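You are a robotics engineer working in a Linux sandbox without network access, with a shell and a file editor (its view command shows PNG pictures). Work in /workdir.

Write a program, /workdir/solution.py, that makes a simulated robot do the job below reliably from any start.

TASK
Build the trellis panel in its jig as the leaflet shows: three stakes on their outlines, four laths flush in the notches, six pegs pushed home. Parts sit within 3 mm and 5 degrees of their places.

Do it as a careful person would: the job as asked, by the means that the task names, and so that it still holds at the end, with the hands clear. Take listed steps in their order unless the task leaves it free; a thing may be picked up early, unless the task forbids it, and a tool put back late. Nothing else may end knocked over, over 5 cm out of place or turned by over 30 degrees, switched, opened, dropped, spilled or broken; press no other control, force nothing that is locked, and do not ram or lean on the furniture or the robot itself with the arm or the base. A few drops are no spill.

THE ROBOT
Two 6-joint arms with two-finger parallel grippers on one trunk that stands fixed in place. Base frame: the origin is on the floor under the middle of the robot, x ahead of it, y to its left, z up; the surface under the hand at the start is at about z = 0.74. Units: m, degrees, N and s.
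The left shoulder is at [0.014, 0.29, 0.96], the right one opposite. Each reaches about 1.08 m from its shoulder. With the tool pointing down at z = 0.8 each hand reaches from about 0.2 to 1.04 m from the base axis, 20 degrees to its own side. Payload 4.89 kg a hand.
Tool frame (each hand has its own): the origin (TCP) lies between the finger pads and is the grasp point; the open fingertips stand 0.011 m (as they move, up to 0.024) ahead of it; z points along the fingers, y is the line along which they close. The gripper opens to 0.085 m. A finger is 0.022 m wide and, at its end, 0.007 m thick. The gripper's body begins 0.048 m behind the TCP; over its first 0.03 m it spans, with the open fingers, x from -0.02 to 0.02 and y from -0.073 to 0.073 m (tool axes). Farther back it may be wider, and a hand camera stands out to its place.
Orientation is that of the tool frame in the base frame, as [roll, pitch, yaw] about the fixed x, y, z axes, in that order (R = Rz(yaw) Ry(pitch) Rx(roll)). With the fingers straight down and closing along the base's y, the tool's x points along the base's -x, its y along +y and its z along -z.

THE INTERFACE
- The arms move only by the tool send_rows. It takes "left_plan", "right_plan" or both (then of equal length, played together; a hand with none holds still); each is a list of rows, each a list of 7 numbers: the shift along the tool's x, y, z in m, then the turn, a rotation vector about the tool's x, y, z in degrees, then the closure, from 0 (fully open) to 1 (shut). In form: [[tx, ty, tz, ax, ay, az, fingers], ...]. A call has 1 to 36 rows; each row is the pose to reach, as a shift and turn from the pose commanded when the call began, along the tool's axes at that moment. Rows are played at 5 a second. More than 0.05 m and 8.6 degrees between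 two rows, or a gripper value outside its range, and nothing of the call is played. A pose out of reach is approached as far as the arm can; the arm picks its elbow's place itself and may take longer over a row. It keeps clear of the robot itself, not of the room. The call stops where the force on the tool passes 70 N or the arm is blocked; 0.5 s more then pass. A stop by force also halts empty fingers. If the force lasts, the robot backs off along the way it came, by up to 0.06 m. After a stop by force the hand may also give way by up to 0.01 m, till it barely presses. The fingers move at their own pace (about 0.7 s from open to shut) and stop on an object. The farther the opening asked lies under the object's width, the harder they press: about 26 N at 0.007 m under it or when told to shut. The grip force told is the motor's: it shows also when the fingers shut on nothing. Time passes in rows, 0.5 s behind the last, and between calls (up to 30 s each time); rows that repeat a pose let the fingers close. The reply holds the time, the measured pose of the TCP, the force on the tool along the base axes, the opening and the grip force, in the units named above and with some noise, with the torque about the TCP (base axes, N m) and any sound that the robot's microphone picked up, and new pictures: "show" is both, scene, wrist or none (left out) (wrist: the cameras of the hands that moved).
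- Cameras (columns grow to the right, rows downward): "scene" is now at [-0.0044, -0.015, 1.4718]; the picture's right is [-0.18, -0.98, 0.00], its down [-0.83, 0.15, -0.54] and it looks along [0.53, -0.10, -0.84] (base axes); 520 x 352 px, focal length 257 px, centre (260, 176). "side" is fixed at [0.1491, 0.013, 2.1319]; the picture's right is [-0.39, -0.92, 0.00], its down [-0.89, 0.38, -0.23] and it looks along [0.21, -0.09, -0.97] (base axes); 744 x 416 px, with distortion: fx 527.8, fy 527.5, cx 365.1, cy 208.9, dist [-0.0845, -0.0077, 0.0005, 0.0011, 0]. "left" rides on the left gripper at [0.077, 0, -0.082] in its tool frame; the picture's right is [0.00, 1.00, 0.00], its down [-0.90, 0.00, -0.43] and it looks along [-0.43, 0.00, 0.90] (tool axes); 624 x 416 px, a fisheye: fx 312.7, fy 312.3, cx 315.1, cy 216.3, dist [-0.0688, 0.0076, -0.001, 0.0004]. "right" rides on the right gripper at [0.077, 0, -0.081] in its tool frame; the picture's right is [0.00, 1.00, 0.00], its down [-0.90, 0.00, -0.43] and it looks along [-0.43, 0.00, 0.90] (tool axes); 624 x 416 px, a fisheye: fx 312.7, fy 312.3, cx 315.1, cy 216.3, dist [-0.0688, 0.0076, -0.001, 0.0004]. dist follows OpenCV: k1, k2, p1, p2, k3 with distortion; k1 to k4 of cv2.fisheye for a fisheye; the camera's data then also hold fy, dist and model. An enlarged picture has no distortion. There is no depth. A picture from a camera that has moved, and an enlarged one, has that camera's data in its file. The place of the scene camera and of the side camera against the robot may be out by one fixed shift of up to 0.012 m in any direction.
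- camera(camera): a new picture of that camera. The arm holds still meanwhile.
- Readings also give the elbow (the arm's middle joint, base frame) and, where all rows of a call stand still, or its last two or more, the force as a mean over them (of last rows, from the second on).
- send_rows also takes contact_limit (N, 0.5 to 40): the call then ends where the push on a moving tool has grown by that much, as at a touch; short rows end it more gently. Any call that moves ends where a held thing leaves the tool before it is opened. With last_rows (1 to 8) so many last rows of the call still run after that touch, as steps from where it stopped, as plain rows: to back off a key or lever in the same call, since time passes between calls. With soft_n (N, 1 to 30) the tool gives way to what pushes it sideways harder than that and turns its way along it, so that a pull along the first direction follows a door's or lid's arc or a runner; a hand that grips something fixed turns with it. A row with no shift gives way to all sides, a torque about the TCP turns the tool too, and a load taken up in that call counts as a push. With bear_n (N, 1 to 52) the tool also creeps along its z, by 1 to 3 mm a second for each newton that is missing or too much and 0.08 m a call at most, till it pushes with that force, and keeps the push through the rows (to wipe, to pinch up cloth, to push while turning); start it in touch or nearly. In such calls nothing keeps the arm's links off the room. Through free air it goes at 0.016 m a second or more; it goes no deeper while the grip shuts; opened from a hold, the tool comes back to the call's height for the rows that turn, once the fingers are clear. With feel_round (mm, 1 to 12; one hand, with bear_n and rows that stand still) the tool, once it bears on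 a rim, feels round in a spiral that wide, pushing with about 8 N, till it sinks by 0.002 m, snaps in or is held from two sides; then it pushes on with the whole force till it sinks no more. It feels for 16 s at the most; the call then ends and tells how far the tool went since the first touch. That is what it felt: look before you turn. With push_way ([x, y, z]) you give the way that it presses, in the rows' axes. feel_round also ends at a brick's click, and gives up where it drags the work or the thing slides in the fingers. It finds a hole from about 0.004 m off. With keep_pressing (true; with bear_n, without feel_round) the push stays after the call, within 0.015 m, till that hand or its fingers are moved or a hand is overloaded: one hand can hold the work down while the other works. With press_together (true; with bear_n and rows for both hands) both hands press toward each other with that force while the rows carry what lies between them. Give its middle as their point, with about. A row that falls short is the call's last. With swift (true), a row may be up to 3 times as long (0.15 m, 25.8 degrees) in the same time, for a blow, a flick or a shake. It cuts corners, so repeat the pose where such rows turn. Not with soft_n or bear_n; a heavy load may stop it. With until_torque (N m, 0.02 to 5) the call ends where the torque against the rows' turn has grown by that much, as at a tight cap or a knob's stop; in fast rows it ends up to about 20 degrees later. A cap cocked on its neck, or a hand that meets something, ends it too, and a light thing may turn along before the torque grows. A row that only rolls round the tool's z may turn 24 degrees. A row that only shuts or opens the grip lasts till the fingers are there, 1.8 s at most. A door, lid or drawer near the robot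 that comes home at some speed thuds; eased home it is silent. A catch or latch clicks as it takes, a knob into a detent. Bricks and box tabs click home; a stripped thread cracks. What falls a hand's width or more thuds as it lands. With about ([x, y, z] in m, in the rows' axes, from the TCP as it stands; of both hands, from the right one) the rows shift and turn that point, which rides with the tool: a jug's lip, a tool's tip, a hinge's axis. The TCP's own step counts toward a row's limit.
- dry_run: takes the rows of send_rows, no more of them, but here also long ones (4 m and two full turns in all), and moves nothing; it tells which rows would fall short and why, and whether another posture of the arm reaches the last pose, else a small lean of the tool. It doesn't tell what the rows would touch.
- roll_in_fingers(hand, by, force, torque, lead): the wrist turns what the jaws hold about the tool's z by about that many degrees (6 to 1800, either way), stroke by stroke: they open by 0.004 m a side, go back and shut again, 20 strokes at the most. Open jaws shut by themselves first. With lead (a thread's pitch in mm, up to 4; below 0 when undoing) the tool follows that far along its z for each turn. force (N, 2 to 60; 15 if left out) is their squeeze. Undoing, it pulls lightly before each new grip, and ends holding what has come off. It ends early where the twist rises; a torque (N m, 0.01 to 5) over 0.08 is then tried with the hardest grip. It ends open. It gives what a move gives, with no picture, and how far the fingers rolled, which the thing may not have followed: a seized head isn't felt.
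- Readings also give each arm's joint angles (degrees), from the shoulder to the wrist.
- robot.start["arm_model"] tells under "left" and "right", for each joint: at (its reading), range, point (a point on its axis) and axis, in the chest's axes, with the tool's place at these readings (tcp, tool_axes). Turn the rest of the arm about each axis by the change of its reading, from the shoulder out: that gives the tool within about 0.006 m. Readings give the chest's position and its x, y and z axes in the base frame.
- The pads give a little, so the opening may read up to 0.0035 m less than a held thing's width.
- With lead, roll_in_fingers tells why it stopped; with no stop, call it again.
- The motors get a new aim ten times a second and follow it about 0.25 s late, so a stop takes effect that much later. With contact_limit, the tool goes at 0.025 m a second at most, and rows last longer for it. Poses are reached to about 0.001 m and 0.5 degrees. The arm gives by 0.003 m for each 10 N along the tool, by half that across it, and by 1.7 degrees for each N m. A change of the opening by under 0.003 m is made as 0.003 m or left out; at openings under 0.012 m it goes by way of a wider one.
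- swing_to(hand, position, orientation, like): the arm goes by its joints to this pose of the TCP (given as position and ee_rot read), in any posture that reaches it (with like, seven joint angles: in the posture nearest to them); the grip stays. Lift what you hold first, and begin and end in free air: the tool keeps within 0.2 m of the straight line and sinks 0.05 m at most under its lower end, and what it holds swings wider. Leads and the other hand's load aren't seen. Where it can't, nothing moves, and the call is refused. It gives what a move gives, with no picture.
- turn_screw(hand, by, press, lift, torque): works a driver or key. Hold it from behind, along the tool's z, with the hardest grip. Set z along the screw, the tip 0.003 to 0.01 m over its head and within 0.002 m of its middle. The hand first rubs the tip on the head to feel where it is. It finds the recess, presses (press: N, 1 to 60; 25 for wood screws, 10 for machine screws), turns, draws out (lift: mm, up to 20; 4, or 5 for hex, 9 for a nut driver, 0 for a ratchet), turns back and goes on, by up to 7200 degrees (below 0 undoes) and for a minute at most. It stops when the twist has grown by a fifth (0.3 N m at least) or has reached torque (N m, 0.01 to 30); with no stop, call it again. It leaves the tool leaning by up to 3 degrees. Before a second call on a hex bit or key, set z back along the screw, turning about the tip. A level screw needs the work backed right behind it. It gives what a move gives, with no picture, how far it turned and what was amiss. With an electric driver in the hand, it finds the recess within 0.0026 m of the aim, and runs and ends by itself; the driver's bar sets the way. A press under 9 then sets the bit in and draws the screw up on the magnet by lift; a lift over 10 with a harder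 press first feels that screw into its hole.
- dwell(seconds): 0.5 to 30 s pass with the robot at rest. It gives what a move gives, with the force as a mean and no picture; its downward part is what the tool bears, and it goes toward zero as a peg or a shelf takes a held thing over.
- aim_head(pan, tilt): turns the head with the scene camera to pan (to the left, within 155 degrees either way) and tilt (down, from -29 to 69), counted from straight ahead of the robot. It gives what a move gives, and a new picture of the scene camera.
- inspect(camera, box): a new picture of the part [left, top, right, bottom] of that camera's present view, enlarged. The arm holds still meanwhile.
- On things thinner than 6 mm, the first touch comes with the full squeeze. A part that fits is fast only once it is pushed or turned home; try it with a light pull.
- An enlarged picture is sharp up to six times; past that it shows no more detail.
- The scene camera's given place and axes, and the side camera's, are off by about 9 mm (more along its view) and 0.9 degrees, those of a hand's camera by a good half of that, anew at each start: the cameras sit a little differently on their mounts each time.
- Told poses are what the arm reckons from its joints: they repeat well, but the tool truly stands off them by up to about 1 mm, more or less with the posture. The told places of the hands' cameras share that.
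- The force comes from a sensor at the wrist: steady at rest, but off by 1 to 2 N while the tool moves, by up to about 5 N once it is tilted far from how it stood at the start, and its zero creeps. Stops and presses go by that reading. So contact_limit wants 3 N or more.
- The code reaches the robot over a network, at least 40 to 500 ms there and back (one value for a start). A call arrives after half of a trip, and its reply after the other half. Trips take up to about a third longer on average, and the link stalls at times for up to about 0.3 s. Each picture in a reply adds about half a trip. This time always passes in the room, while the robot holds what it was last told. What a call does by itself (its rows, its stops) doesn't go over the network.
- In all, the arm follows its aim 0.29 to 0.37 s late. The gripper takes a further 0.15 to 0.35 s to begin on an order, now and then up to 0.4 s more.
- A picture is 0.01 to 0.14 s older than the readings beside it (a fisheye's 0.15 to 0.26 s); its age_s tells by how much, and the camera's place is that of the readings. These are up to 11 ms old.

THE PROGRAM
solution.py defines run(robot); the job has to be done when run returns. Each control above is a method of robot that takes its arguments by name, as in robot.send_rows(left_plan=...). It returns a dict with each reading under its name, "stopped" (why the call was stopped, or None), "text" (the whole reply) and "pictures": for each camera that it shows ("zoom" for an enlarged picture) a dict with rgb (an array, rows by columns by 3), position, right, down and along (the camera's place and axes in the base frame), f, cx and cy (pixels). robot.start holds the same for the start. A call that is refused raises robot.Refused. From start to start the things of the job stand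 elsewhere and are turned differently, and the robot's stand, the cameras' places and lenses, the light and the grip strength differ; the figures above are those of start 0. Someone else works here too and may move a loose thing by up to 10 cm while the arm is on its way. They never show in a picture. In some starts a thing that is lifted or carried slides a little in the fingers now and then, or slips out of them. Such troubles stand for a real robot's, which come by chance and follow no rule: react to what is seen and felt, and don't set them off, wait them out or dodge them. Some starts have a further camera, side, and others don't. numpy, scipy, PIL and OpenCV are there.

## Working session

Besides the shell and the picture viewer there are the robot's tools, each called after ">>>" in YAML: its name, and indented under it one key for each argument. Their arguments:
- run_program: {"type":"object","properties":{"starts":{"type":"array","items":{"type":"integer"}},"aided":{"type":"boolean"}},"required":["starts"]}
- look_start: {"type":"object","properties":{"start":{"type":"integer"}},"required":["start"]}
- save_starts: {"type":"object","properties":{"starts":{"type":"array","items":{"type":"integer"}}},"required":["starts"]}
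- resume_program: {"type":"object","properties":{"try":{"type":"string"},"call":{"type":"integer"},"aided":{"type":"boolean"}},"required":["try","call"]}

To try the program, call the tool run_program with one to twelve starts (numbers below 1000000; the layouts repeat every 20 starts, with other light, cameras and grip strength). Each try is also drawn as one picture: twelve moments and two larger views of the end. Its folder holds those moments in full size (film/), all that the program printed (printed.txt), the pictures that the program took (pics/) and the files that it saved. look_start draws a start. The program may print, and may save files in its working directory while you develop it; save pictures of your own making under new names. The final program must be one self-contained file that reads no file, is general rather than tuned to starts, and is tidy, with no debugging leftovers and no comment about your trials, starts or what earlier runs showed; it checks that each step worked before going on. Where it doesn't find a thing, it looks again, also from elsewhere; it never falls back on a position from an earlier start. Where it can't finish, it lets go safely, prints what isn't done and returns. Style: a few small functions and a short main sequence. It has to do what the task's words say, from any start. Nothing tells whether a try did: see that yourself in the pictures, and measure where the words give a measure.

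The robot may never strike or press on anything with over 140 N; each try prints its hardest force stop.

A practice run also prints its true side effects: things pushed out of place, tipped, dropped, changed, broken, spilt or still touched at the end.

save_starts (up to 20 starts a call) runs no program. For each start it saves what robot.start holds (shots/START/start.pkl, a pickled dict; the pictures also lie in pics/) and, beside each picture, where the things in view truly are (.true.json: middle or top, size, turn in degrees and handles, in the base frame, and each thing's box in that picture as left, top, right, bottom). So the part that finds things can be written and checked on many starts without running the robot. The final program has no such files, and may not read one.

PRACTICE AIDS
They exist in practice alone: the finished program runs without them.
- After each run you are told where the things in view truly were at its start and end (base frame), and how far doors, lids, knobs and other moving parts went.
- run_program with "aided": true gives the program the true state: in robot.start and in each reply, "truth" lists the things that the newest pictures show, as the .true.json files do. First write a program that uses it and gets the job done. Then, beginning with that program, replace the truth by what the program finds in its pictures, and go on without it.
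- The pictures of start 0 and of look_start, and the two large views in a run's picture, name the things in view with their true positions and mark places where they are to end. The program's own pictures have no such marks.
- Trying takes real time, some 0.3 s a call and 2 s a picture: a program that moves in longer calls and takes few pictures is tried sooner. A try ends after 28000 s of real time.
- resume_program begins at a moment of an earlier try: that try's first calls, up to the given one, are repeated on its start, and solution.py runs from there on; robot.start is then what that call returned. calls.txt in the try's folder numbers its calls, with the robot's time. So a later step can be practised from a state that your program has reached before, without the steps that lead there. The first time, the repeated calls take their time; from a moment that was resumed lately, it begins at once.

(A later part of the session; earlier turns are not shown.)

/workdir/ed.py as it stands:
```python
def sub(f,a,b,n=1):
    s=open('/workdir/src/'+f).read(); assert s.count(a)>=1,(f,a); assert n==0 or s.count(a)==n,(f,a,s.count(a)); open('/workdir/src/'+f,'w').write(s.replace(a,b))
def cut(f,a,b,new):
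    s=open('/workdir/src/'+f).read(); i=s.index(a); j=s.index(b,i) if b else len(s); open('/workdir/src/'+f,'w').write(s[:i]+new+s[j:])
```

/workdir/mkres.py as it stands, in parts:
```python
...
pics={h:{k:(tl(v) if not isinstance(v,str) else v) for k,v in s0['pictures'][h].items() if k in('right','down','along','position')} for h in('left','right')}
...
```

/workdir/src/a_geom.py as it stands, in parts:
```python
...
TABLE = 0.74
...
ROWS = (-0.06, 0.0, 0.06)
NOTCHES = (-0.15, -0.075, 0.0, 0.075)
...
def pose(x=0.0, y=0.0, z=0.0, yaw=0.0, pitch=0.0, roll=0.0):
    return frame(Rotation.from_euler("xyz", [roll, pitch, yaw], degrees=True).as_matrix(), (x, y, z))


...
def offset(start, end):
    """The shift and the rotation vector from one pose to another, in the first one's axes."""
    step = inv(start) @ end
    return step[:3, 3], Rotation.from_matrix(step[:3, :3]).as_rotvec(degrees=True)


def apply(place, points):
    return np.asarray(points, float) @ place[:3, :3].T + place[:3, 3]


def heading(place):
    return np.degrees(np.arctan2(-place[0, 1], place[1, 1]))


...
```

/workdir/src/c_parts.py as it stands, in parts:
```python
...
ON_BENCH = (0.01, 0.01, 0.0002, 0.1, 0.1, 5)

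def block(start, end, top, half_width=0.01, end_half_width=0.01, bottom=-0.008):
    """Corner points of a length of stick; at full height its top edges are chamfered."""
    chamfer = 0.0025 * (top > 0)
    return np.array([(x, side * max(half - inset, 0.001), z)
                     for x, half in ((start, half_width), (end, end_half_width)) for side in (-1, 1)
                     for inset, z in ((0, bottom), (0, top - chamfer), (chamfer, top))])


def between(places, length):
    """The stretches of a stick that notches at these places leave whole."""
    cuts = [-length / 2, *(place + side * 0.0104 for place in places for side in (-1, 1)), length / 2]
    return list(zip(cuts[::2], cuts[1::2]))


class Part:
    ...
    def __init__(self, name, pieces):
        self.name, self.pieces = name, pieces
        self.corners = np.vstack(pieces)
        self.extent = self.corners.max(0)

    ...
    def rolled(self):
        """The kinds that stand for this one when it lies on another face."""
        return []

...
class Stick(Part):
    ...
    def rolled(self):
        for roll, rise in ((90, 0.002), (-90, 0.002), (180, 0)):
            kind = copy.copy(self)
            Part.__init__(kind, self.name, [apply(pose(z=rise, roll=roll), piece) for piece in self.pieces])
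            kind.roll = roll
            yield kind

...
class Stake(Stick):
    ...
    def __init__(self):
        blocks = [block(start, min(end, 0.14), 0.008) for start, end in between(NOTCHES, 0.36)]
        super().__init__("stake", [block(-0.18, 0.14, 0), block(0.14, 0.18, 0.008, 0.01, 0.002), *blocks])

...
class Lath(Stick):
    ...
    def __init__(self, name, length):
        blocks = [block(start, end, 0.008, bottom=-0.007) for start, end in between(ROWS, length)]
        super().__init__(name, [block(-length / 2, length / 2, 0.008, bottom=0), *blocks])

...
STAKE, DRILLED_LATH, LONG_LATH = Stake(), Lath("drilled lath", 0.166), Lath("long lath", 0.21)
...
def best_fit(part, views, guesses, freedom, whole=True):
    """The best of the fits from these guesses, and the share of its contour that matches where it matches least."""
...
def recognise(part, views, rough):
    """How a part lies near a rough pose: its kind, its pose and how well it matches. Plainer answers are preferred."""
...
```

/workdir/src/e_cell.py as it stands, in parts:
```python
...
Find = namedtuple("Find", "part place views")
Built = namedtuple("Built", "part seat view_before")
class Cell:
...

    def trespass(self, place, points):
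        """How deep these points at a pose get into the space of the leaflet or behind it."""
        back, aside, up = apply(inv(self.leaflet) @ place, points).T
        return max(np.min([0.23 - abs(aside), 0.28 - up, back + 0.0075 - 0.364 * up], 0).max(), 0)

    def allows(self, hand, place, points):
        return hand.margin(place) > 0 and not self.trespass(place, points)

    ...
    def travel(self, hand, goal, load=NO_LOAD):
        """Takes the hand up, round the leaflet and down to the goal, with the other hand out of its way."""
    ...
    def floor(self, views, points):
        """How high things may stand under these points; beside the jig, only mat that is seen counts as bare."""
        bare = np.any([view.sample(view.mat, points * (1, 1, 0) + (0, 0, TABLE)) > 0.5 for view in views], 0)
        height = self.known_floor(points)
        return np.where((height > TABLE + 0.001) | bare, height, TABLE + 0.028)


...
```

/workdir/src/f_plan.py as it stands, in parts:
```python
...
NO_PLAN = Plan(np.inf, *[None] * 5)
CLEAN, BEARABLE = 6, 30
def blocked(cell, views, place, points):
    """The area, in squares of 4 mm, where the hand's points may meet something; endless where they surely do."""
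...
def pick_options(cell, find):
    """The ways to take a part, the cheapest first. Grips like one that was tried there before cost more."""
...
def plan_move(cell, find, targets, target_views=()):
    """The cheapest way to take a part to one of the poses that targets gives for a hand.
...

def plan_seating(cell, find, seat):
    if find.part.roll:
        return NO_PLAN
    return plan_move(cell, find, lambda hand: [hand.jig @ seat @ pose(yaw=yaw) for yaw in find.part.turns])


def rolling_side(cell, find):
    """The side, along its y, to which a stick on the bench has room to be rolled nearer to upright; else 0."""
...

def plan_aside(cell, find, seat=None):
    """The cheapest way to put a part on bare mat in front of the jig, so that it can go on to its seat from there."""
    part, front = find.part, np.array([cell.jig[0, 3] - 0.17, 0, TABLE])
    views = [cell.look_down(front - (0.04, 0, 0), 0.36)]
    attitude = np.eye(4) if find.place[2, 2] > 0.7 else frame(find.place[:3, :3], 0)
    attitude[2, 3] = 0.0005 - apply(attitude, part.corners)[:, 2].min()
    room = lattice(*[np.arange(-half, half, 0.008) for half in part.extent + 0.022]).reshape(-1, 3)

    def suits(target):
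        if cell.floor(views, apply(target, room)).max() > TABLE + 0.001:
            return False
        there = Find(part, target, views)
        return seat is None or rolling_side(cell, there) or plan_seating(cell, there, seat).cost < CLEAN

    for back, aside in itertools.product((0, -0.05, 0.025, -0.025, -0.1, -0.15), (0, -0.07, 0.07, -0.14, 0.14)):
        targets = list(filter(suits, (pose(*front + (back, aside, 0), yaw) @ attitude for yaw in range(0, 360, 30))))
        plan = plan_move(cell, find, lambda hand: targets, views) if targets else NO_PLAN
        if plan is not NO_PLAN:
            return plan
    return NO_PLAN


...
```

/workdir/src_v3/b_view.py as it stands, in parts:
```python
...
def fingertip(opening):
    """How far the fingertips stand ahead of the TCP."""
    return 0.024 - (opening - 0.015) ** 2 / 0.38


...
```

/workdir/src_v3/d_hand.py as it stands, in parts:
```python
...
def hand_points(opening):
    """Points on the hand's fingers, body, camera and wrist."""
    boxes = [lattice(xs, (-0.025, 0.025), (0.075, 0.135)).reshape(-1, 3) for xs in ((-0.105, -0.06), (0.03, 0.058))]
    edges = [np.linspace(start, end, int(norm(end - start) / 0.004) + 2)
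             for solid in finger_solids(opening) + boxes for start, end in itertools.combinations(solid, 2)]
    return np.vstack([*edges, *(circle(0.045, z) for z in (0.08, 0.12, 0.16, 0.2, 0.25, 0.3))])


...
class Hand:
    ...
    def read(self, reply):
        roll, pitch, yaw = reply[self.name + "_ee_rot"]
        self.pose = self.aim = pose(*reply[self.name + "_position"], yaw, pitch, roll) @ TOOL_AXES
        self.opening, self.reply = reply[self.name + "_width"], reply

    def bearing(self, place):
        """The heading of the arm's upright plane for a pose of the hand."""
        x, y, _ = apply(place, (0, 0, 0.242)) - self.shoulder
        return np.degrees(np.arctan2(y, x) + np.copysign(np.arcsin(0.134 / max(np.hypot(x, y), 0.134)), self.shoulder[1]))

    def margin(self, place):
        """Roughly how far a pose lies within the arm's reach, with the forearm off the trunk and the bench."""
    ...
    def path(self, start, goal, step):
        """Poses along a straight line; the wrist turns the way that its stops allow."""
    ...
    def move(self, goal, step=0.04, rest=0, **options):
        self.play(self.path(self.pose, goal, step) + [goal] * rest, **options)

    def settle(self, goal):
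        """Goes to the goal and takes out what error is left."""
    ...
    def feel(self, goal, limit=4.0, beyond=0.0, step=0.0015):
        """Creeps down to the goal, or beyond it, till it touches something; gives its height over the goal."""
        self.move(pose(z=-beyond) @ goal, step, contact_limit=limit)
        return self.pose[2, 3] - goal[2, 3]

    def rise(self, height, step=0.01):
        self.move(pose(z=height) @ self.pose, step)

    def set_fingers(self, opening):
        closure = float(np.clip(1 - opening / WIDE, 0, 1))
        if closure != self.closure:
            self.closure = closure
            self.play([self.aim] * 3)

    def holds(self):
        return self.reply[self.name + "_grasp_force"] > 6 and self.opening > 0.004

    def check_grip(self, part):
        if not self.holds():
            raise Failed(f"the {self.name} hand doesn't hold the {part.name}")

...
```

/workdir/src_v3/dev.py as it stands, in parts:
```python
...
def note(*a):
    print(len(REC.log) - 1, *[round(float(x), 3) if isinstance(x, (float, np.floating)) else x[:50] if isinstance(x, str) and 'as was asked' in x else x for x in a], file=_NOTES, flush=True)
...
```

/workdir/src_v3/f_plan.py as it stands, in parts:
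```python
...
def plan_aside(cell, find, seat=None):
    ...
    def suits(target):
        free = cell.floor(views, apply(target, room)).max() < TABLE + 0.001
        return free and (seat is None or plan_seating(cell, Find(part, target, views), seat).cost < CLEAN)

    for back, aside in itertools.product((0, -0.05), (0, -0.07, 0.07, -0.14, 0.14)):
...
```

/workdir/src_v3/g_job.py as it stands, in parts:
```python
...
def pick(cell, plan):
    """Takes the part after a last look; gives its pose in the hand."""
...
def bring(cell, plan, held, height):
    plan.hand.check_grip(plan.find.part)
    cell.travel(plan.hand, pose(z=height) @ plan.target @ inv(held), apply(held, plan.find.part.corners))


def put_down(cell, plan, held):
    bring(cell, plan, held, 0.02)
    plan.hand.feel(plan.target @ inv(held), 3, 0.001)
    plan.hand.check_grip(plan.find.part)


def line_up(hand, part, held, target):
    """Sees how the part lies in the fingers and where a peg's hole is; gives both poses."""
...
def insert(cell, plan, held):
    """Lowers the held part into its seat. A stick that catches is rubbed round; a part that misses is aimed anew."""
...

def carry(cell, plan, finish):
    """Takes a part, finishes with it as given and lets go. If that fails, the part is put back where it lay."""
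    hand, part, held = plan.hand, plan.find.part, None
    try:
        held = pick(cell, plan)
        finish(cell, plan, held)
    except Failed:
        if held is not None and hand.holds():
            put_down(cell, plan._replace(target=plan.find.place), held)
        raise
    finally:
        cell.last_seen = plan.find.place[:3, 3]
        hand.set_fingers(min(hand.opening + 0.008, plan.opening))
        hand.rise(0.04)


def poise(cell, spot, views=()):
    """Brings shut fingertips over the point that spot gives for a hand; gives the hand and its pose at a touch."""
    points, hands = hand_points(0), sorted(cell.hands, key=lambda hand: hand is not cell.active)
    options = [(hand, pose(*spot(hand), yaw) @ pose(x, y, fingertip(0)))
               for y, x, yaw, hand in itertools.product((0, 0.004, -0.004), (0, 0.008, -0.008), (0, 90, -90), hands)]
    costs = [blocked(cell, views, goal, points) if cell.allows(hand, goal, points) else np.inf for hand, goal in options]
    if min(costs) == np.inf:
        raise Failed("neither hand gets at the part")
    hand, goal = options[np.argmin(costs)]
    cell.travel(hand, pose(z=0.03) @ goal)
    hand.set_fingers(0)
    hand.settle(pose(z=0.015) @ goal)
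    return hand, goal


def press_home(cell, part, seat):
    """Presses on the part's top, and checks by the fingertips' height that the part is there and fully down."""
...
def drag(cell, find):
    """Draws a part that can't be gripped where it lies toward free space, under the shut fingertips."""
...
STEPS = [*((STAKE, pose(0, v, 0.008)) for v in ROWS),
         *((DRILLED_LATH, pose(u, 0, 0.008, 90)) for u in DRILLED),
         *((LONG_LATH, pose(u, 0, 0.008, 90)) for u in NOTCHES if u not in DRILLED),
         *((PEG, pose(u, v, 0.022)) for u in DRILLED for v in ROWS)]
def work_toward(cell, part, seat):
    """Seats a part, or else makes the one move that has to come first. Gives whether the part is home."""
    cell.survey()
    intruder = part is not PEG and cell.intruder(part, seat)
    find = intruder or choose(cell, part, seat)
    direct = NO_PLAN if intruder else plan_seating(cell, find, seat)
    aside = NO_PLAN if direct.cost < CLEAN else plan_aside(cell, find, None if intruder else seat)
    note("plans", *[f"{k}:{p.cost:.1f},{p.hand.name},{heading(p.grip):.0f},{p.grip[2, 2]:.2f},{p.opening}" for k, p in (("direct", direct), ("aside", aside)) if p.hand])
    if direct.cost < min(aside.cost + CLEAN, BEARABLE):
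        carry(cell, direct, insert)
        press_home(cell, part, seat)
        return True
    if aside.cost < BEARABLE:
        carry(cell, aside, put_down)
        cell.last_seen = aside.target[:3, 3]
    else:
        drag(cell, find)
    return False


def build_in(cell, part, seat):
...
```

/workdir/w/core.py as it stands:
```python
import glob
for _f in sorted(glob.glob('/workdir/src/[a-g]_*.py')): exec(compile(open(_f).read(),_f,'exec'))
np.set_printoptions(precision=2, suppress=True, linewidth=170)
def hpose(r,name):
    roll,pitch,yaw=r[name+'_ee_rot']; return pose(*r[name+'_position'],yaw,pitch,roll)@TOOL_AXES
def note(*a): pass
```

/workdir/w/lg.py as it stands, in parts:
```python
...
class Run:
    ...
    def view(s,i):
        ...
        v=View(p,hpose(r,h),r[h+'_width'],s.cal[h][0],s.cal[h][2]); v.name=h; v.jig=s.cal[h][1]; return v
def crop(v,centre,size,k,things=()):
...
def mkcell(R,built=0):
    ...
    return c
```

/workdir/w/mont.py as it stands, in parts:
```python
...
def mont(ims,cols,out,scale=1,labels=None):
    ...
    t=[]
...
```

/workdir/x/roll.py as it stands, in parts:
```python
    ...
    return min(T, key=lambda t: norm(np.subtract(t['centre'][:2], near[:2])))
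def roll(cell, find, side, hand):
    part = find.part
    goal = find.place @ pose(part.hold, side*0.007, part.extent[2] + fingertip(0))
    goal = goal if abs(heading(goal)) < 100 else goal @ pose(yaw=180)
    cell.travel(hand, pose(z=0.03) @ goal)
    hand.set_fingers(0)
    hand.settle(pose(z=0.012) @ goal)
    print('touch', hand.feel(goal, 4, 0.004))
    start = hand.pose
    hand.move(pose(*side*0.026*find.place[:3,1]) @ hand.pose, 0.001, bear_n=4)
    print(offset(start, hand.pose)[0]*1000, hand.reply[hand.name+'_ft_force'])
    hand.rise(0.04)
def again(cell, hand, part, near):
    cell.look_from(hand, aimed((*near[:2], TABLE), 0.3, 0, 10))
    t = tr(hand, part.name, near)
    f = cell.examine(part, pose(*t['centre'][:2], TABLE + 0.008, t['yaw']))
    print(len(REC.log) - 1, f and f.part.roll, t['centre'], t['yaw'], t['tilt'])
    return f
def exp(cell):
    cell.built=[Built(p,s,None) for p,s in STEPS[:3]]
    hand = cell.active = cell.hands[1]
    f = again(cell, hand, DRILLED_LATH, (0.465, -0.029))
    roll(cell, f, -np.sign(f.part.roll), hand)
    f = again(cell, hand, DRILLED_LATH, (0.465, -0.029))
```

>>> resume_program:
  try: "022_start21"
  call: 296
  aided: true

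```text
start 21: the program crashed; ended at 674 s after 7 calls; force stops 1, the hardest at 76 N; side effects: none; picture: runs/023_start21/film.png
truly, at the start (base frame, m): notched stake middle [0.476, -0.023, 0.748], turned -90.0 degrees; notched stake middle [0.519, 0.055, 0.748], turned -91.0 degrees; notched stake middle [0.57, -0.002, 0.748], turned -89.0 degrees; drilled lath middle [0.646, 0.262, 0.748], turned 0.0 degrees; long lath middle [0.663, 0.208, 0.748], turned -1.0 degrees; long lath middle [0.632, 0.322, 0.748], turned 5.0 degrees; drilled lath middle [0.638, 0.445, 0.748], turned -83.0 degrees; wooden peg middle [0.524, -0.345, 0.754], turned 81.0 degrees; wooden peg middle [0.454, -0.258, 0.754], turned 140.0 degrees; wooden peg middle [0.517, -0.196, 0.754], turned 116.0 degrees; wooden peg middle [0.571, -0.28, 0.754], turned 89.0 degrees; wooden peg middle [0.804, -0.126, 0.754], turned 89.0 degrees; wooden peg middle [0.874, -0.259, 0.754], turned 88.0 degrees; peg holder middle [0.665, -0.34, 0.751], turned -90.0 degrees; wooden mallet middle [1.03, -0.45, 0.77], turned -78.0 degrees
truly, at the end (base frame, m): notched stake middle [0.638, -0.04, 0.76], turned -90.0 degrees; notched stake middle [0.698, -0.04, 0.76], turned -90.0 degrees; notched stake middle [0.758, -0.04, 0.76], turned -90.0 degrees; drilled lath middle [0.465, -0.029, 0.75], turned 67.0 degrees; long lath middle [0.663, 0.208, 0.748], turned -1.0 degrees; long lath middle [0.632, 0.323, 0.748], turned 4.0 degrees; drilled lath middle [0.638, 0.445, 0.748], turned -83.0 degrees; wooden peg middle [0.524, -0.345, 0.754], turned 81.0 degrees; wooden peg middle [0.454, -0.258, 0.754], turned 140.0 degrees; wooden peg middle [0.517, -0.196, 0.754], turned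 116.0 degrees; wooden peg middle [0.571, -0.28, 0.754], turned 89.0 degrees; wooden peg middle [0.804, -0.126, 0.754], turned 89.0 degrees; wooden peg middle [0.874, -0.259, 0.754], turned 88.0 degrees
Traceback (most recent call last):
  File "solution.py", line 1278, in run
    try: _run(rec)
         ~~~~^^^^^
  File "solution.py", line 1291, in _run
    exp(cell)
    ~~~^^^^^^
  File "solution.py", line 1316, in exp
    f = again(cell, hand, DRILLED_LATH, (0.465, -0.029))
  File "solution.py", line 1310, in again
    f = cell.examine(part, pose(*t['centre'][:2], TABLE + 0.008, t['yaw']))
  File "solution.py", line 892, in examine
    views = [self.look_from(self.nearest_hand(point), *(aimed(point, part.viewing_distance, yaw, pitch)
             ~~~~~~~~~~~~~~^^^^^^^^^^^^^^^^^^^^^^^^^^^^^^^^^^^^^^^^^^^^^^^^^^^^^^^^^^^^^^^^^^^^^^^^^^^^
  File "solution.py", line 798, in look_from
    self.travel(hand, self.near(hand, *places))
    ~~~~~~~~~~~^^^^^^^^^^^^^^^^^^^^^^^^^^^^^^^^
  File "solution.py", line 788, in travel
    hand.play(min(routes, key=lambda route: max(self.trespass(place, points) for place in route) // 0.002))
    ~~~~~~~~~^^^^^^^^^^^^^^^^^^^^^^^^^^^^^^^^^^^^^^^^^^^^^^^^^^^^^^^^^^^^^^^^^^^^^^^^^^^^^^^^^^^^^^^^^^^^^^
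  File "solution.py", line 688, in play
    raise Failed(self.reply["stopped"].split(";")[0])
<run_path>.Failed: stopped in row 9 (left hand): the force on the tool passed its limit at 76 N (the readings are from after the stop) (hand on the other arm)
```

```bash
cd /workdir; cut -c1-170 runs/023_start21/notes.txt; tail -1 runs/023_start21/calls.txt
```

```text
7 !!stop stopped in row 9 (left hand): the force on the tool passed its limit at 76 N (the readings are from after the stop) (hand on the other arm); the comma
7 end 673.9
303 673.9 s send_rows
```

```bash
cd /workdir; python - <<'E'
s=open('x/roll.py').read()
s=s.replace("hand = cell.active = cell.hands[1]","cell.active = cell.hands[0]; hand = cell.hands[1]")
open('x/roll.py','w').write(s)
E
python mkres.py 022_start21 52 x/roll.py 019_start21
```

```text
(no output)
```

>>> resume_program:
  try: "022_start21"
  call: 296
  aided: true

```text
start 21: the program ran to its end; ended at 730 s after 28 calls; force stops 0; side effects: none; picture: runs/024_start21/film.png
truly, at the start (base frame, m): notched stake middle [0.476, -0.023, 0.748], turned -90.0 degrees; notched stake middle [0.519, 0.055, 0.748], turned -91.0 degrees; notched stake middle [0.57, -0.002, 0.748], turned -89.0 degrees; drilled lath middle [0.646, 0.262, 0.748], turned 0.0 degrees; long lath middle [0.663, 0.208, 0.748], turned -1.0 degrees; long lath middle [0.632, 0.322, 0.748], turned 5.0 degrees; drilled lath middle [0.638, 0.445, 0.748], turned -83.0 degrees; wooden peg middle [0.524, -0.345, 0.754], turned 81.0 degrees; wooden peg middle [0.454, -0.258, 0.754], turned 140.0 degrees; wooden peg middle [0.517, -0.196, 0.754], turned 116.0 degrees; wooden peg middle [0.571, -0.28, 0.754], turned 89.0 degrees; wooden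 peg middle [0.804, -0.126, 0.754], turned 89.0 degrees; wooden peg middle [0.874, -0.259, 0.754], turned 88.0 degrees; peg holder middle [0.665, -0.34, 0.751], turned -90.0 degrees; wooden mallet middle [1.03, -0.45, 0.77], turned -78.0 degrees
truly, at the end (base frame, m): notched stake middle [0.638, -0.04, 0.76], turned -90.0 degrees; notched stake middle [0.698, -0.04, 0.76], turned -90.0 degrees; notched stake middle [0.758, -0.04, 0.76], turned -90.0 degrees; drilled lath middle [0.471, -0.031, 0.75], turned 67.0 degrees; long lath middle [0.663, 0.208, 0.748], turned -1.0 degrees; long lath middle [0.632, 0.323, 0.748], turned 4.0 degrees; drilled lath middle [0.638, 0.445, 0.748], turned -83.0 degrees; wooden peg middle [0.524, -0.345, 0.754], turned 81.0 degrees; wooden peg middle [0.454, -0.258, 0.754], turned 140.0 degrees; wooden peg middle [0.517, -0.196, 0.754], turned 116.0 degrees; wooden peg middle [0.571, -0.28, 0.754], turned 89.0 degrees; wooden peg middle [0.804, -0.126, 0.754], turned 89.0 degrees; wooden peg middle [0.874, -0.259, 0.754], turned 88.0 degrees; grooved post middle [0.508, 0.835, 0.811], turned 0.0 degrees; grooved post middle [0.582, 0.835, 0.811], turned 90.0 degrees; post holder middle [0.545, 0.875, 0.754], turned -90.0 degrees
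9 90 [0.465, -0.029, 0.75] 67.0 90
touch 0.0002485507878949855
[-0.3  26.1  -4.75] [-0.5, 1.0, 0.7]
28 90 [0.471, -0.031, 0.75] 67.0 90
```

```bash
cd /workdir; cut -c1-170 runs/024_start21/notes.txt; tail -1 runs/024_start21/calls.txt
```

```text
9 examined drilled lath [465. -29. 748.] [464.9  -29.6  747.74] -112.879 [-0. -0.  1.] 90 0.874
28 examined drilled lath [471. -31. 748.] [470.55 -31.49 747.79] -112.93 [-0.  0.  1.] 90 0.91
28 end 730.2
324 730.2 s send_rows
```

```bash
cd /workdir; python - <<'E'
s=open('x/roll.py').read()
a=s.index('def roll'); b=s.index('def again')
s=s[:a]+'''def roll(cell, find, side, hand, tilt=22):
    part = find.part
    goal = find.place @ pose(part.hold, side*0.006, part.extent[2], roll=-side*tilt) @ pose(0, -side*0.007, fingertip(0))
    goal = goal if abs(heading(goal)) < 100 else goal @ pose(yaw=180)
    cell.travel(hand, pose(z=0.03) @ goal)
    hand.set_fingers(0)
    hand.settle(pose(z=0.012) @ goal)
    print('touch', hand.feel(goal, 4, 0.004))
    start = hand.pose
    way = side*find.place[:3,1]
    for k in range(4):
        hand.move(pose(*0.007*way) @ hand.pose, 0.001, bear_n=4, show='wrist')
        print('   ', ((hand.pose-start)[:3,3] @ way*1000).round(1), ((hand.pose-start)[2,3]*1000).round(1), hand.reply[hand.name+'_ft_force'], [(t['tilt']) for t in hand.reply['truth'] if part.name in t['name']])
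    hand.rise(0.04)
'''+s[b:]
s=s[:s.index('def exp')]+'''def exp(cell):
    cell.built=[Built(p,s,None) for p,s in STEPS[:3]]
    hand = cell.active = cell.hands[1]
    f = again(cell, hand, DRILLED_LATH, (0.471, -0.031))
    way = f.place[:3,1] * -np.sign(f.part.roll)
    for k in range(3):
        roll(cell, f, np.sign(way @ f.place[:3,1]), hand)
        f = again(cell, hand, DRILLED_LATH, f.place[:3,3])
'''
open('x/roll.py','w').write(s)
E
python mkres.py 024_start21 28 x/roll.py 019_start21
```

```text
(no output)
```

>>> resume_program:
  try: "024_start21"
  call: 324
  aided: true

```text
start 21: the program ran to its end; ended at 918 s after 80 calls; force stops 0; side effects: none; picture: runs/025_start21/film.png
truly, at the start (base frame, m): notched stake middle [0.476, -0.023, 0.748], turned -90.0 degrees; notched stake middle [0.519, 0.055, 0.748], turned -91.0 degrees; notched stake middle [0.57, -0.002, 0.748], turned -89.0 degrees; drilled lath middle [0.646, 0.262, 0.748], turned 0.0 degrees; long lath middle [0.663, 0.208, 0.748], turned -1.0 degrees; long lath middle [0.632, 0.322, 0.748], turned 5.0 degrees; drilled lath middle [0.638, 0.445, 0.748], turned -83.0 degrees; wooden peg middle [0.524, -0.345, 0.754], turned 81.0 degrees; wooden peg middle [0.454, -0.258, 0.754], turned 140.0 degrees; wooden peg middle [0.517, -0.196, 0.754], turned 116.0 degrees; wooden peg middle [0.571, -0.28, 0.754], turned 89.0 degrees; wooden peg middle [0.804, -0.126, 0.754], turned 89.0 degrees; wooden peg middle [0.874, -0.259, 0.754], turned 88.0 degrees; peg holder middle [0.665, -0.34, 0.751], turned -90.0 degrees; wooden mallet middle [1.03, -0.45, 0.77], turned -78.0 degrees
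truly, at the end (base frame, m): notched stake middle [0.638, -0.04, 0.76], turned -90.0 degrees; notched stake middle [0.698, -0.04, 0.76], turned -90.0 degrees; notched stake middle [0.758, -0.04, 0.76], turned -90.0 degrees; drilled lath middle [0.481, -0.035, 0.75], turned 67.0 degrees; long lath middle [0.663, 0.208, 0.748], turned -1.0 degrees; long lath middle [0.632, 0.323, 0.748], turned 4.0 degrees; drilled lath middle [0.638, 0.445, 0.748], turned -83.0 degrees; wooden peg middle [0.524, -0.345, 0.754], turned 81.0 degrees; wooden peg middle [0.454, -0.258, 0.754], turned 140.0 degrees; wooden peg middle [0.517, -0.196, 0.754], turned 116.0 degrees; wooden peg middle [0.571, -0.28, 0.754], turned 89.0 degrees; wooden peg middle [0.804, -0.126, 0.754], turned 89.0 degrees; wooden peg middle [0.874, -0.259, 0.754], turned 88.0 degrees; grooved post middle [0.508, 0.835, 0.811], turned 0.0 degrees; grooved post middle [0.582, 0.835, 0.811], turned 90.0 degrees; post holder middle [0.545, 0.875, 0.754], turned -90.0 degrees
8 90 [0.471, -0.031, 0.75] 67.0 90
touch -0.0009988839053645115
    6.2 0.4 [1.4, 1.3, 5.4] [107, 0]
    12.3 -5.1 [0.9, 2.2, 0.9] [90, 0]
    15.9 -13.4 [1.4, 1.9, 0.6] [90, 0]
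    19.7 -19.9 [1.0, 2.5, 0.5] [90, 0]
32 90 [0.474, -0.033, 0.75] 67.0 90
touch -0.001211795807289917
    5.8 0.3 [1.7, 0.7, 7.8] [106, 0]
    12.5 -1.4 [1.5, 1.8, 1.4] [112, 0]
    16.5 -10.6 [2.1, 1.8, 0.4] [90, 0]
    19.8 -19.1 [1.7, 1.8, 1.3] [90, 0]
56 90 [0.478, -0.034, 0.75] 67.0 90
touch -0.0009523193811978858
    6.2 0.2 [0.8, 1.0, 6.2] [107, 0]
    11.7 -5.6 [2.1, 1.5, 0.3] [90, 0]
    14.6 -14.9 [1.3, 2.2, 0.9] [90, 0]
    18.4 -19.9 [3.2, -0.2, 5.6] [90, 0]
80 90 [0.481, -0.035, 0.75] 67.0 90
```

```bash
cd /workdir; cut -c1-170 runs/025_start21/notes.txt; tail -1 runs/025_start21/calls.txt
```

```text
8 examined drilled lath [471. -31. 748.] [470.73 -31.41 747.77] -112.992 [-0.  0.  1.] 90 0.939
32 examined drilled lath [474. -33. 748.] [473.96 -32.93 747.89] -112.961 [-0.  0.  1.] 90 0.948
56 examined drilled lath [478. -34. 748.] [477.24 -34.08 747.83] -112.983 [-0.  0.  1.] 90 0.89
80 examined drilled lath [481. -35. 748.] [480.68 -35.54 747.74] -112.969 [-0.  0.  1.] 90 0.818
80 end 917.8
404 917.8 s send_rows
```

```bash
cd /workdir; cat > /tmp/e.py <<'E'
import sys; sys.path.insert(0,'/workdir')
from ed import *
cut('f_plan.py','def plan_seating','def plan_aside','''def plan_turn(cell, find):
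    """The cheapest way to hold up a stick that lies on another face, so that the other hand can turn and put it back."""
    part, place, views = find
    points = hand_points(0.028)
    for option in pick_options(cell, find) if place[2, 3] < TABLE + 0.01 else ():
        side = np.sign(option.hand.shoulder[1])
        shown = pose(0.42, 0, TABLE + 0.08, roll=-45 * side) @ pose(z=0.019) @ inv(option.grip) @ place
        top, landing = shown[:3, :3] @ pose(roll=part.roll)[:3, 2], option.grip @ pose(-2 * part.hold)
        if top @ (0, -side, 1) > -0.5 and cell.allows(cell.other(option.hand), landing, points):
            if not blocked(cell, views, landing, points):
                return option._replace(target=shown)
    return NO_PLAN


def plan_onward(cell, find, seat):
    """The cheapest way to take a part to its seat, or to turn it if it has to be turned first."""
    if find.part.roll:
        return plan_turn(cell, find)
    return plan_move(cell, find, lambda hand: [hand.jig @ seat @ pose(yaw=yaw) for yaw in find.part.turns])


''')
sub('f_plan.py','''        if cell.floor(views, apply(target, room)).max() > TABLE + 0.001:
            return False
        there = Find(part, target, views)
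        return seat is None or rolling_side(cell, there) or plan_seating(cell, there, seat).cost < CLEAN
''','''        free = cell.floor(views, apply(target, room)).max() < TABLE + 0.001
        return free and (seat is None or plan_onward(cell, Find(part, target, views), seat).cost < CLEAN)
''')
sub('f_plan.py','plan_seating','plan_onward',0)
sub('g_job.py','plan_seating','plan_onward',0)
sub('e_cell.py','''    def trespass(''','''    def other(self, hand):
        return self.hands[hand is self.hands[0]]

    def trespass(''')
cut('g_job.py','def carry(','def poise','''def hand_over(cell, plan, held):
    """Passes the stick to the other hand, which grips its next pair of faces and puts it back where it lay."""
    giver, taker, part = plan.hand, cell.other(plan.hand), plan.find.part
    bring(cell, plan, held, 0)
    held = line_up(giver, part, held, plan.target)[0]
    _, y, z = apply(held, (0, 0, part.extent[2] / 2 - 0.004))
    quarter = pose(-2 * part.hold, y, z, roll=np.copysign(90, giver.shoulder[1])) @ pose(z=0.019)
    grip = taker.jig @ inv(giver.jig) @ giver.pose @ quarter
    try:
        taker.set_fingers(0.045)
        taker.move(grip @ pose(z=0.07))
        taker.settle(grip @ pose(z=0.03))
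        taker.move(grip, 0.003, contact_limit=4)
        taker.set_fingers(0)
        note("taken over", offset(grip, taker.pose)[0] * 1000, taker.opening, taker.reply[taker.name + "_ft_force"])
    finally:
        cell.active = taker if taker.holds() else giver
        free = cell.other(cell.active)
        free.set_fingers(0.045)
        free.move(free.pose @ pose(z=0.07), 0.02)
        free.move(free.home)
    held = pose(2 * part.hold) @ held if cell.active is taker else held
    put_down(cell, plan._replace(hand=cell.active, target=plan.find.place), held)


def carry(cell, plan, finish):
    """Takes a part, finishes with it as given and lets go. If that fails, the part is put back where it lay."""
    held = None
    try:
        held = pick(cell, plan)
        finish(cell, plan, held)
    except Failed:
        if held is not None and plan.hand.holds():
            put_down(cell, plan._replace(target=plan.find.place), held)
        raise
    finally:
        cell.last_seen, hand = plan.find.place[:3, 3], cell.active
        hand.set_fingers(min(hand.opening + 0.008, plan.opening))
        hand.rise(0.04)


''')
sub('g_job.py','''plan.hand.feel(plan.target @ inv(held), 3, 0.001)''','''plan.hand.feel(plan.target @ inv(held), 3, 0.002)''')
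sub('g_job.py','''    if direct.cost < min(aside.cost + CLEAN, BEARABLE):
        carry(cell, direct, insert)
        press_home(cell, part, seat)
        return True
    if aside.cost < BEARABLE:
        carry(cell, aside, put_down)
        cell.last_seen = aside.target[:3, 3]
    else:
        drag(cell, find)
    return False
''','''    if min(direct.cost, aside.cost) >= BEARABLE:
        drag(cell, find)
    elif direct.cost >= min(aside.cost + CLEAN, BEARABLE):
        carry(cell, aside, put_down)
        cell.last_seen, cell.tried_grips = aside.target[:3, 3], []
    elif find.part.roll:
        carry(cell, direct, hand_over)
        cell.tried_grips = []
    else:
        carry(cell, direct, insert)
        press_home(cell, part, seat)
        return True
    return False
''')
E
python /tmp/e.py; sh mk.sh
cat > w/t9.py <<'E'
from lg import *
R=Run('019_start21'); c=mkcell(R,3)
for h in c.hands:
    s=np.sign(h.shoulder[1])
    for dx in (0,0.06,0.075):
        P=pose(0.42+dx,0,TABLE+0.08,roll=-45*s)@pose(z=0.019)
        print(h.name,dx,h.margin(P),h.margin(P@pose(z=0.07)),h.bearing(P))
from scipy.spatial import cKDTree
G=pose(0.42,0,TABLE+0.08,roll=-45)@pose(z=0.019); T=G@pose(0.06,0,-0.019,roll=90)@pose(z=0.019)
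for og,ot in((0.016,0.045),(0.045,0.02)):
  for dz in(0,0.02,0.05):
    print(cKDTree(apply(G,hand_points(og))).query(apply(T@pose(z=dz),hand_points(ot)))[0].min())
E
cd w; python t9.py
```

```text
left 0 0.12946063791533013 0.19028032588346433 -15.024816203716417
left 0.06 0.1324406958624822 0.1921120039073957 -13.106149040442222
left 0.075 0.13308756558772794 0.19249856623281125 -12.69713397323049
right 0 0.12941924257081017 0.1902304830955125 15.05189640028748
right 0.06 0.13240264687849268 0.19206809198518393 13.13028533104107
right 0.075 0.13305032217347146 0.19245594503781815 12.72061593756934
0.02000918156594052
0.021563858652847788
0.029402227759642886
0.02000918156594052
0.021563858652847788
0.03303920156171047
```

```bash
cd /workdir; python - <<'E'
import sys; sys.path.insert(0,'/workdir')
from ed import *
sub('g_job.py','cell.last_seen, cell.tried_grips = aside.target[:3, 3], []','cell.last_seen = aside.target[:3, 3]')
s=open('x/roll.py').read()
s=s[:s.index('def exp')]+'''def exp(cell):
    cell.built=[Built(p,s,None) for p,s in STEPS[:3]]
    hand = cell.active = cell.hands[1]
    f = again(cell, hand, DRILLED_LATH, (0.481, -0.035))
    f.part.roll *= -1
    plan = plan_turn(cell, f)
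    print(plan.cost, plan.hand.name)
    carry(cell, plan, hand_over)
    cell.tried_grips = []
    f = again(cell, hand, DRILLED_LATH, f.place[:3,3])
    build_in(cell, *STEPS[3])
    build_in(cell, *STEPS[4])
'''
open('x/roll.py','w').write(s)
E
python mkres.py 025_start21 80 x/roll.py 019_start21
```

```text
(no output)
```

>>> resume_program:
  try: "025_start21"
  call: 404
  aided: true

```text
start 21: the program crashed; ended at 984 s after 27 calls; force stops 0; side effects: none; picture: runs/026_start21/film.png
truly, at the start (base frame, m): notched stake middle [0.476, -0.023, 0.748], turned -90.0 degrees; notched stake middle [0.519, 0.055, 0.748], turned -91.0 degrees; notched stake middle [0.57, -0.002, 0.748], turned -89.0 degrees; drilled lath middle [0.646, 0.262, 0.748], turned 0.0 degrees; long lath middle [0.663, 0.208, 0.748], turned -1.0 degrees; long lath middle [0.632, 0.322, 0.748], turned 5.0 degrees; drilled lath middle [0.638, 0.445, 0.748], turned -83.0 degrees; wooden peg middle [0.524, -0.345, 0.754], turned 81.0 degrees; wooden peg middle [0.454, -0.258, 0.754], turned 140.0 degrees; wooden peg middle [0.517, -0.196, 0.754], turned 116.0 degrees; wooden peg middle [0.571, -0.28, 0.754], turned 89.0 degrees; wooden peg middle [0.804, -0.126, 0.754], turned 89.0 degrees; wooden peg middle [0.874, -0.259, 0.754], turned 88.0 degrees; peg holder middle [0.665, -0.34, 0.751], turned -90.0 degrees; wooden mallet middle [1.03, -0.45, 0.77], turned -78.0 degrees
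truly, at the end (base frame, m): notched stake middle [0.638, -0.04, 0.76], turned -90.0 degrees; notched stake middle [0.698, -0.04, 0.76], turned -90.0 degrees; notched stake middle [0.758, -0.04, 0.76], turned -90.0 degrees; drilled lath middle [0.481, -0.035, 0.75], turned 68.0 degrees; long lath middle [0.663, 0.208, 0.748], turned -1.0 degrees; long lath middle [0.632, 0.323, 0.748], turned 4.0 degrees; drilled lath middle [0.638, 0.445, 0.748], turned -83.0 degrees; wooden peg middle [0.524, -0.345, 0.754], turned 81.0 degrees; wooden peg middle [0.454, -0.258, 0.754], turned 140.0 degrees; wooden peg middle [0.517, -0.196, 0.754], turned 116.0 degrees; wooden peg middle [0.571, -0.28, 0.754], turned 89.0 degrees; wooden peg middle [0.804, -0.126, 0.754], turned 89.0 degrees; wooden peg middle [0.874, -0.259, 0.754], turned 88.0 degrees; peg holder middle [0.665, -0.34, 0.751], turned -90.0 degrees
8 90 [0.481, -0.035, 0.75] 67.0 90
0.8681597461621509 left
Traceback (most recent call last):
  File "solution.py", line 1311, in run
    try: _run(rec)
         ~~~~^^^^^
  File "solution.py", line 1324, in _run
    exp(cell)
    ~~~^^^^^^
  File "solution.py", line 1355, in exp
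    carry(cell, plan, hand_over)
    ~~~~~^^^^^^^^^^^^^^^^^^^^^^^
  File "solution.py", line 1145, in carry
    finish(cell, plan, held)
    ~~~~~~^^^^^^^^^^^^^^^^^^
  File "solution.py", line 1119, in hand_over
    held = line_up(giver, part, held, plan.target)[0]
           ~~~~~~~^^^^^^^^^^^^^^^^^^^^^^^^^^^^^^^^
  File "solution.py", line 1086, in line_up
    raise Failed(f"the {part.name} has shifted in the fingers")
<run_path>.Failed: the drilled lath has shifted in the fingers
```

```bash
cd /workdir; cut -c1-150 runs/026_start21/notes.txt; tail -1 runs/026_start21/calls.txt
```

```text
8 examined drilled lath [481. -35. 748.] [480.84 -35.67 747.79] -112.96 [-0.  0.  1.] 90 0.841
12 hover 0.658
18 grip -0.452 0.016 25.9
22 in hand [0.61 0.25 0.49] [-0.   -0.09  0.15] 0.447
27 end 983.8
431 983.8 s send_rows
```

```bash
cd /workdir/w; cat > t9.py <<'E'
from lg import *
R=Run('026_start21'); ims=[]
V=[R.view(i) for i in (4,6,8)]
kind,place,m=recognise(DRILLED_LATH,V,pose(0.481,-0.035,0.748,67)); print(kind.roll,m)
v=R.view(12); ims.append(crop(v,place[:3,3],380,2,[(kind,place,(255,0,0))]))
held=inv(hpose(R.L[17][2],'left'))@place
v=R.view(22); ims.append(crop(v,(v.hand_pose@held)[:3,3],380,2,[(kind,v.hand_pose@held,(255,0,0))]))
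mont(ims,2,'a.png')
E
python t9.py
```

```text
90 0.8414634146341463
```

View /workdir/w/a.png

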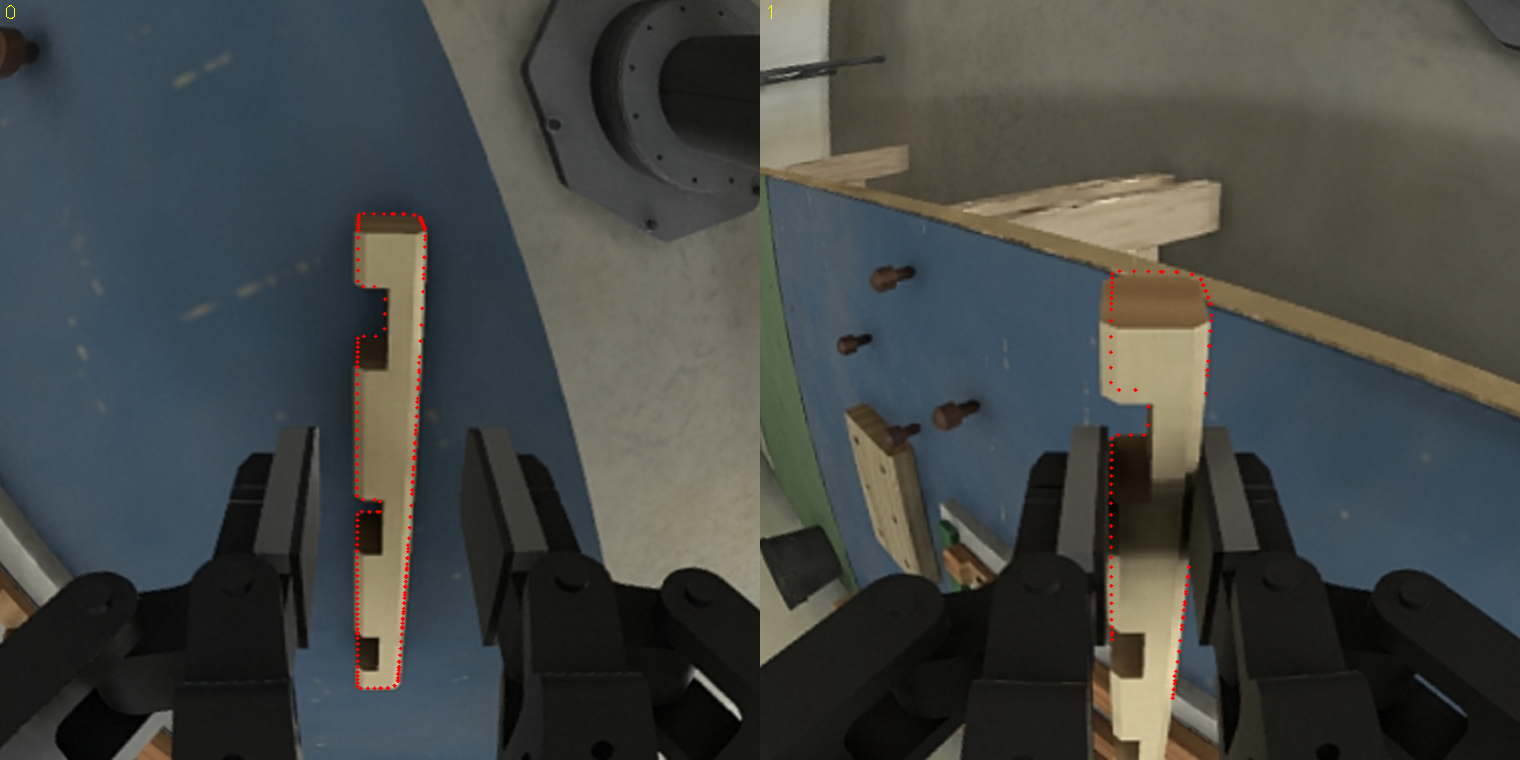

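```bash
cd /workdir; python - <<'E'
import sys; sys.path.insert(0,'/workdir')
from ed import *
sub('g_job.py','''    bring(cell, plan, held, 0)
    held = line_up(giver, part, held, plan.target)[0]
''','''    bring(cell, plan, held, 0)
    giver.settle(plan.target @ inv(held))
    giver.check_grip(part)
''')
cut('c_parts.py','def block(','def between','''def block(start, end, bottom=-0.008, top=0.008, end_half_width=0.01):
    """Corner points of a length of stick; its edges are chamfered, except where it is cut."""
    low, high = 0.001 * (bottom < 0), 0.0025 * (top > 0)
    return np.array([(x, side * max(half - inset, 0.001), z)
                     for x, half in ((start, 0.01), (end, end_half_width)) for side in (-1, 1)
                     for inset, z in ((low, bottom), (0, bottom + low), (0, top - high), (high, top))])


''')
sub('c_parts.py','''        blocks = [block(start, min(end, 0.14), 0.008) for start, end in between(NOTCHES, 0.36)]
        super().__init__("stake", [block(-0.18, 0.14, 0), block(0.14, 0.18, 0.008, 0.01, 0.002), *blocks])''','''        blocks = [block(start, min(end, 0.14)) for start, end in between(NOTCHES, 0.36)]
        super().__init__("stake", [block(-0.18, 0.14, top=0), block(0.14, 0.18, end_half_width=0.002), *blocks])''')
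sub('c_parts.py','''        blocks = [block(start, end, 0.008, bottom=-0.007) for start, end in between(ROWS, length)]
        super().__init__(name, [block(-length / 2, length / 2, 0.008, bottom=0), *blocks])''','''        blocks = [block(start, end) for start, end in between(ROWS, length)]
        super().__init__(name, [block(-length / 2, length / 2, bottom=0), *blocks])''')
E
python mkres.py 025_start21 80 x/roll.py 019_start21
cat > w/t10.py <<'E'
# re-recognise examined sticks of a batch: shares per hypothesis
from lg import *
import sys,re,time
for run in sys.argv[1:]:
    R=Run(run); out=[]
    for l in open(R.dir+'/notes.txt'):
        m=re.match(r'(\d+) examined (stake|drilled lath|long lath) \[(.*?)\] \[(.*?)\] (\S+) .* (\S+)$',l.strip())
        if not m or float(m[6])<0.55: continue
        i=int(m[1]); part={'stake':STAKE,'drilled lath':DRILLED_LATH,'long lath':LONG_LATH}[m[2]]
        V=[R.view(k) for k in R.pics(0,i)[-3:]]; p=np.array(m[4].split(),float)/1000
        P=pose(*p[:2],0.748,float(m[5])); res=[]
        for kind in [part,*part.rolled()]:
            pl,mt=best_fit(kind,V,[P@pose(0,y,0,yaw) for y in ((0,) if kind is part else (0,-0.004,0.004)) for yaw in (0,180)],ON_BENCH); res.append(mt)
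            if kind is part: d=(pl[:3,3]-p)*1000
        out.append('%s %s>%s'%(m[2][0],m[6][:4],'/'.join('%d'%(100*x) for x in res)))
    print(run,' | '.join(out))
E
cd w; time python t10.py 019_start24 019_start26 019_start33
```

```text
019_start24 s 0.78>67/33/34/58 | s 0.68>60/39/27/52 | s 0.78>67/32/31/54 | d 0.96>89/23/20/40 | d 0.97>92/29/29/26 | l 0.98>92/22/14/43 | l 0.94>90/27/26/48
019_start26 s 0.63>63/32/32/55 | s 0.83>69/30/41/47 | s 0.75>65/32/36/56 | s 0.82>69/26/35/47 | d 0.98>91/26/26/42 | d 0.98>91/26/26/41 | d 0.83>80/26/27/25 | l 0.88>88/16/17/29 | l 0.93>91/19/19/31
019_start33 s 0.69>74/36/37/60 | s 0.72>72/20/17/55 | s 0.70>67/35/17/47 | d 0.9>83/41/41/17 | d 0.98>94/24/24/43 | l 0.95>92/18/18/46 | l 0.96>94/17/22/45
real	1m11.846s
user	1m11.797s
sys	0m0.228s
```

>>> resume_program:
  try: "025_start21"
  call: 404
  aided: true

```text
start 21: the program crashed; ended at 1583 s after 232 calls; force stops 0; side effects: none; picture: runs/027_start21/film.png
truly, at the start (base frame, m): notched stake middle [0.476, -0.023, 0.748], turned -90.0 degrees; notched stake middle [0.519, 0.055, 0.748], turned -91.0 degrees; notched stake middle [0.57, -0.002, 0.748], turned -89.0 degrees; drilled lath middle [0.646, 0.262, 0.748], turned 0.0 degrees; long lath middle [0.663, 0.208, 0.748], turned -1.0 degrees; long lath middle [0.632, 0.322, 0.748], turned 5.0 degrees; drilled lath middle [0.638, 0.445, 0.748], turned -83.0 degrees; wooden peg middle [0.524, -0.345, 0.754], turned 81.0 degrees; wooden peg middle [0.454, -0.258, 0.754], turned 140.0 degrees; wooden peg middle [0.517, -0.196, 0.754], turned 116.0 degrees; wooden peg middle [0.571, -0.28, 0.754], turned 89.0 degrees; wooden peg middle [0.804, -0.126, 0.754], turned 89.0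 degrees; wooden peg middle [0.874, -0.259, 0.754], turned 88.0 degrees; peg holder middle [0.665, -0.34, 0.751], turned -90.0 degrees; wooden mallet middle [1.03, -0.45, 0.77], turned -78.0 degrees
truly, at the end (base frame, m): notched stake middle [0.638, -0.04, 0.76], turned -90.0 degrees; notched stake middle [0.698, -0.04, 0.76], turned -90.0 degrees; notched stake middle [0.758, -0.04, 0.76], turned -90.0 degrees; drilled lath middle [0.482, -0.035, 0.748], turned 68.0 degrees; long lath middle [0.663, 0.208, 0.748], turned -1.0 degrees; long lath middle [0.632, 0.323, 0.748], turned 4.0 degrees; drilled lath middle [0.698, -0.19, 0.76], turned 0.0 degrees; wooden peg middle [0.524, -0.345, 0.754], turned 81.0 degrees; wooden peg middle [0.454, -0.258, 0.754], turned 140.0 degrees; wooden peg middle [0.517, -0.196, 0.754], turned 116.0 degrees; wooden peg middle [0.571, -0.28, 0.754], turned 89.0 degrees; wooden peg middle [0.804, -0.126, 0.754], turned 89.0 degrees; wooden peg middle [0.874, -0.259, 0.754], turned 88.0 degrees
8 90 [0.481, -0.035, 0.75] 67.0 90
0.868253605700078 left
51 180 [0.482, -0.035, 0.748] 68.0 180
drilled lath: no loose drilled lath was found
drilled lath: no loose drilled lath was found
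drilled lath: no loose drilled lath was found
Traceback (most recent call last):
  File "solution.py", line 1312, in run
    try: _run(rec)
         ~~~~^^^^^
  File "solution.py", line 1325, in _run
    exp(cell)
    ~~~^^^^^^
  File "solution.py", line 1360, in exp
    build_in(cell, *STEPS[4])
    ~~~~~~~~^^^^^^^^^^^^^^^^^
  File "solution.py", line 1242, in build_in
    raise Failed(f"a {part.name} could not be built in")
<run_path>.Failed: a drilled lath could not be built in
```

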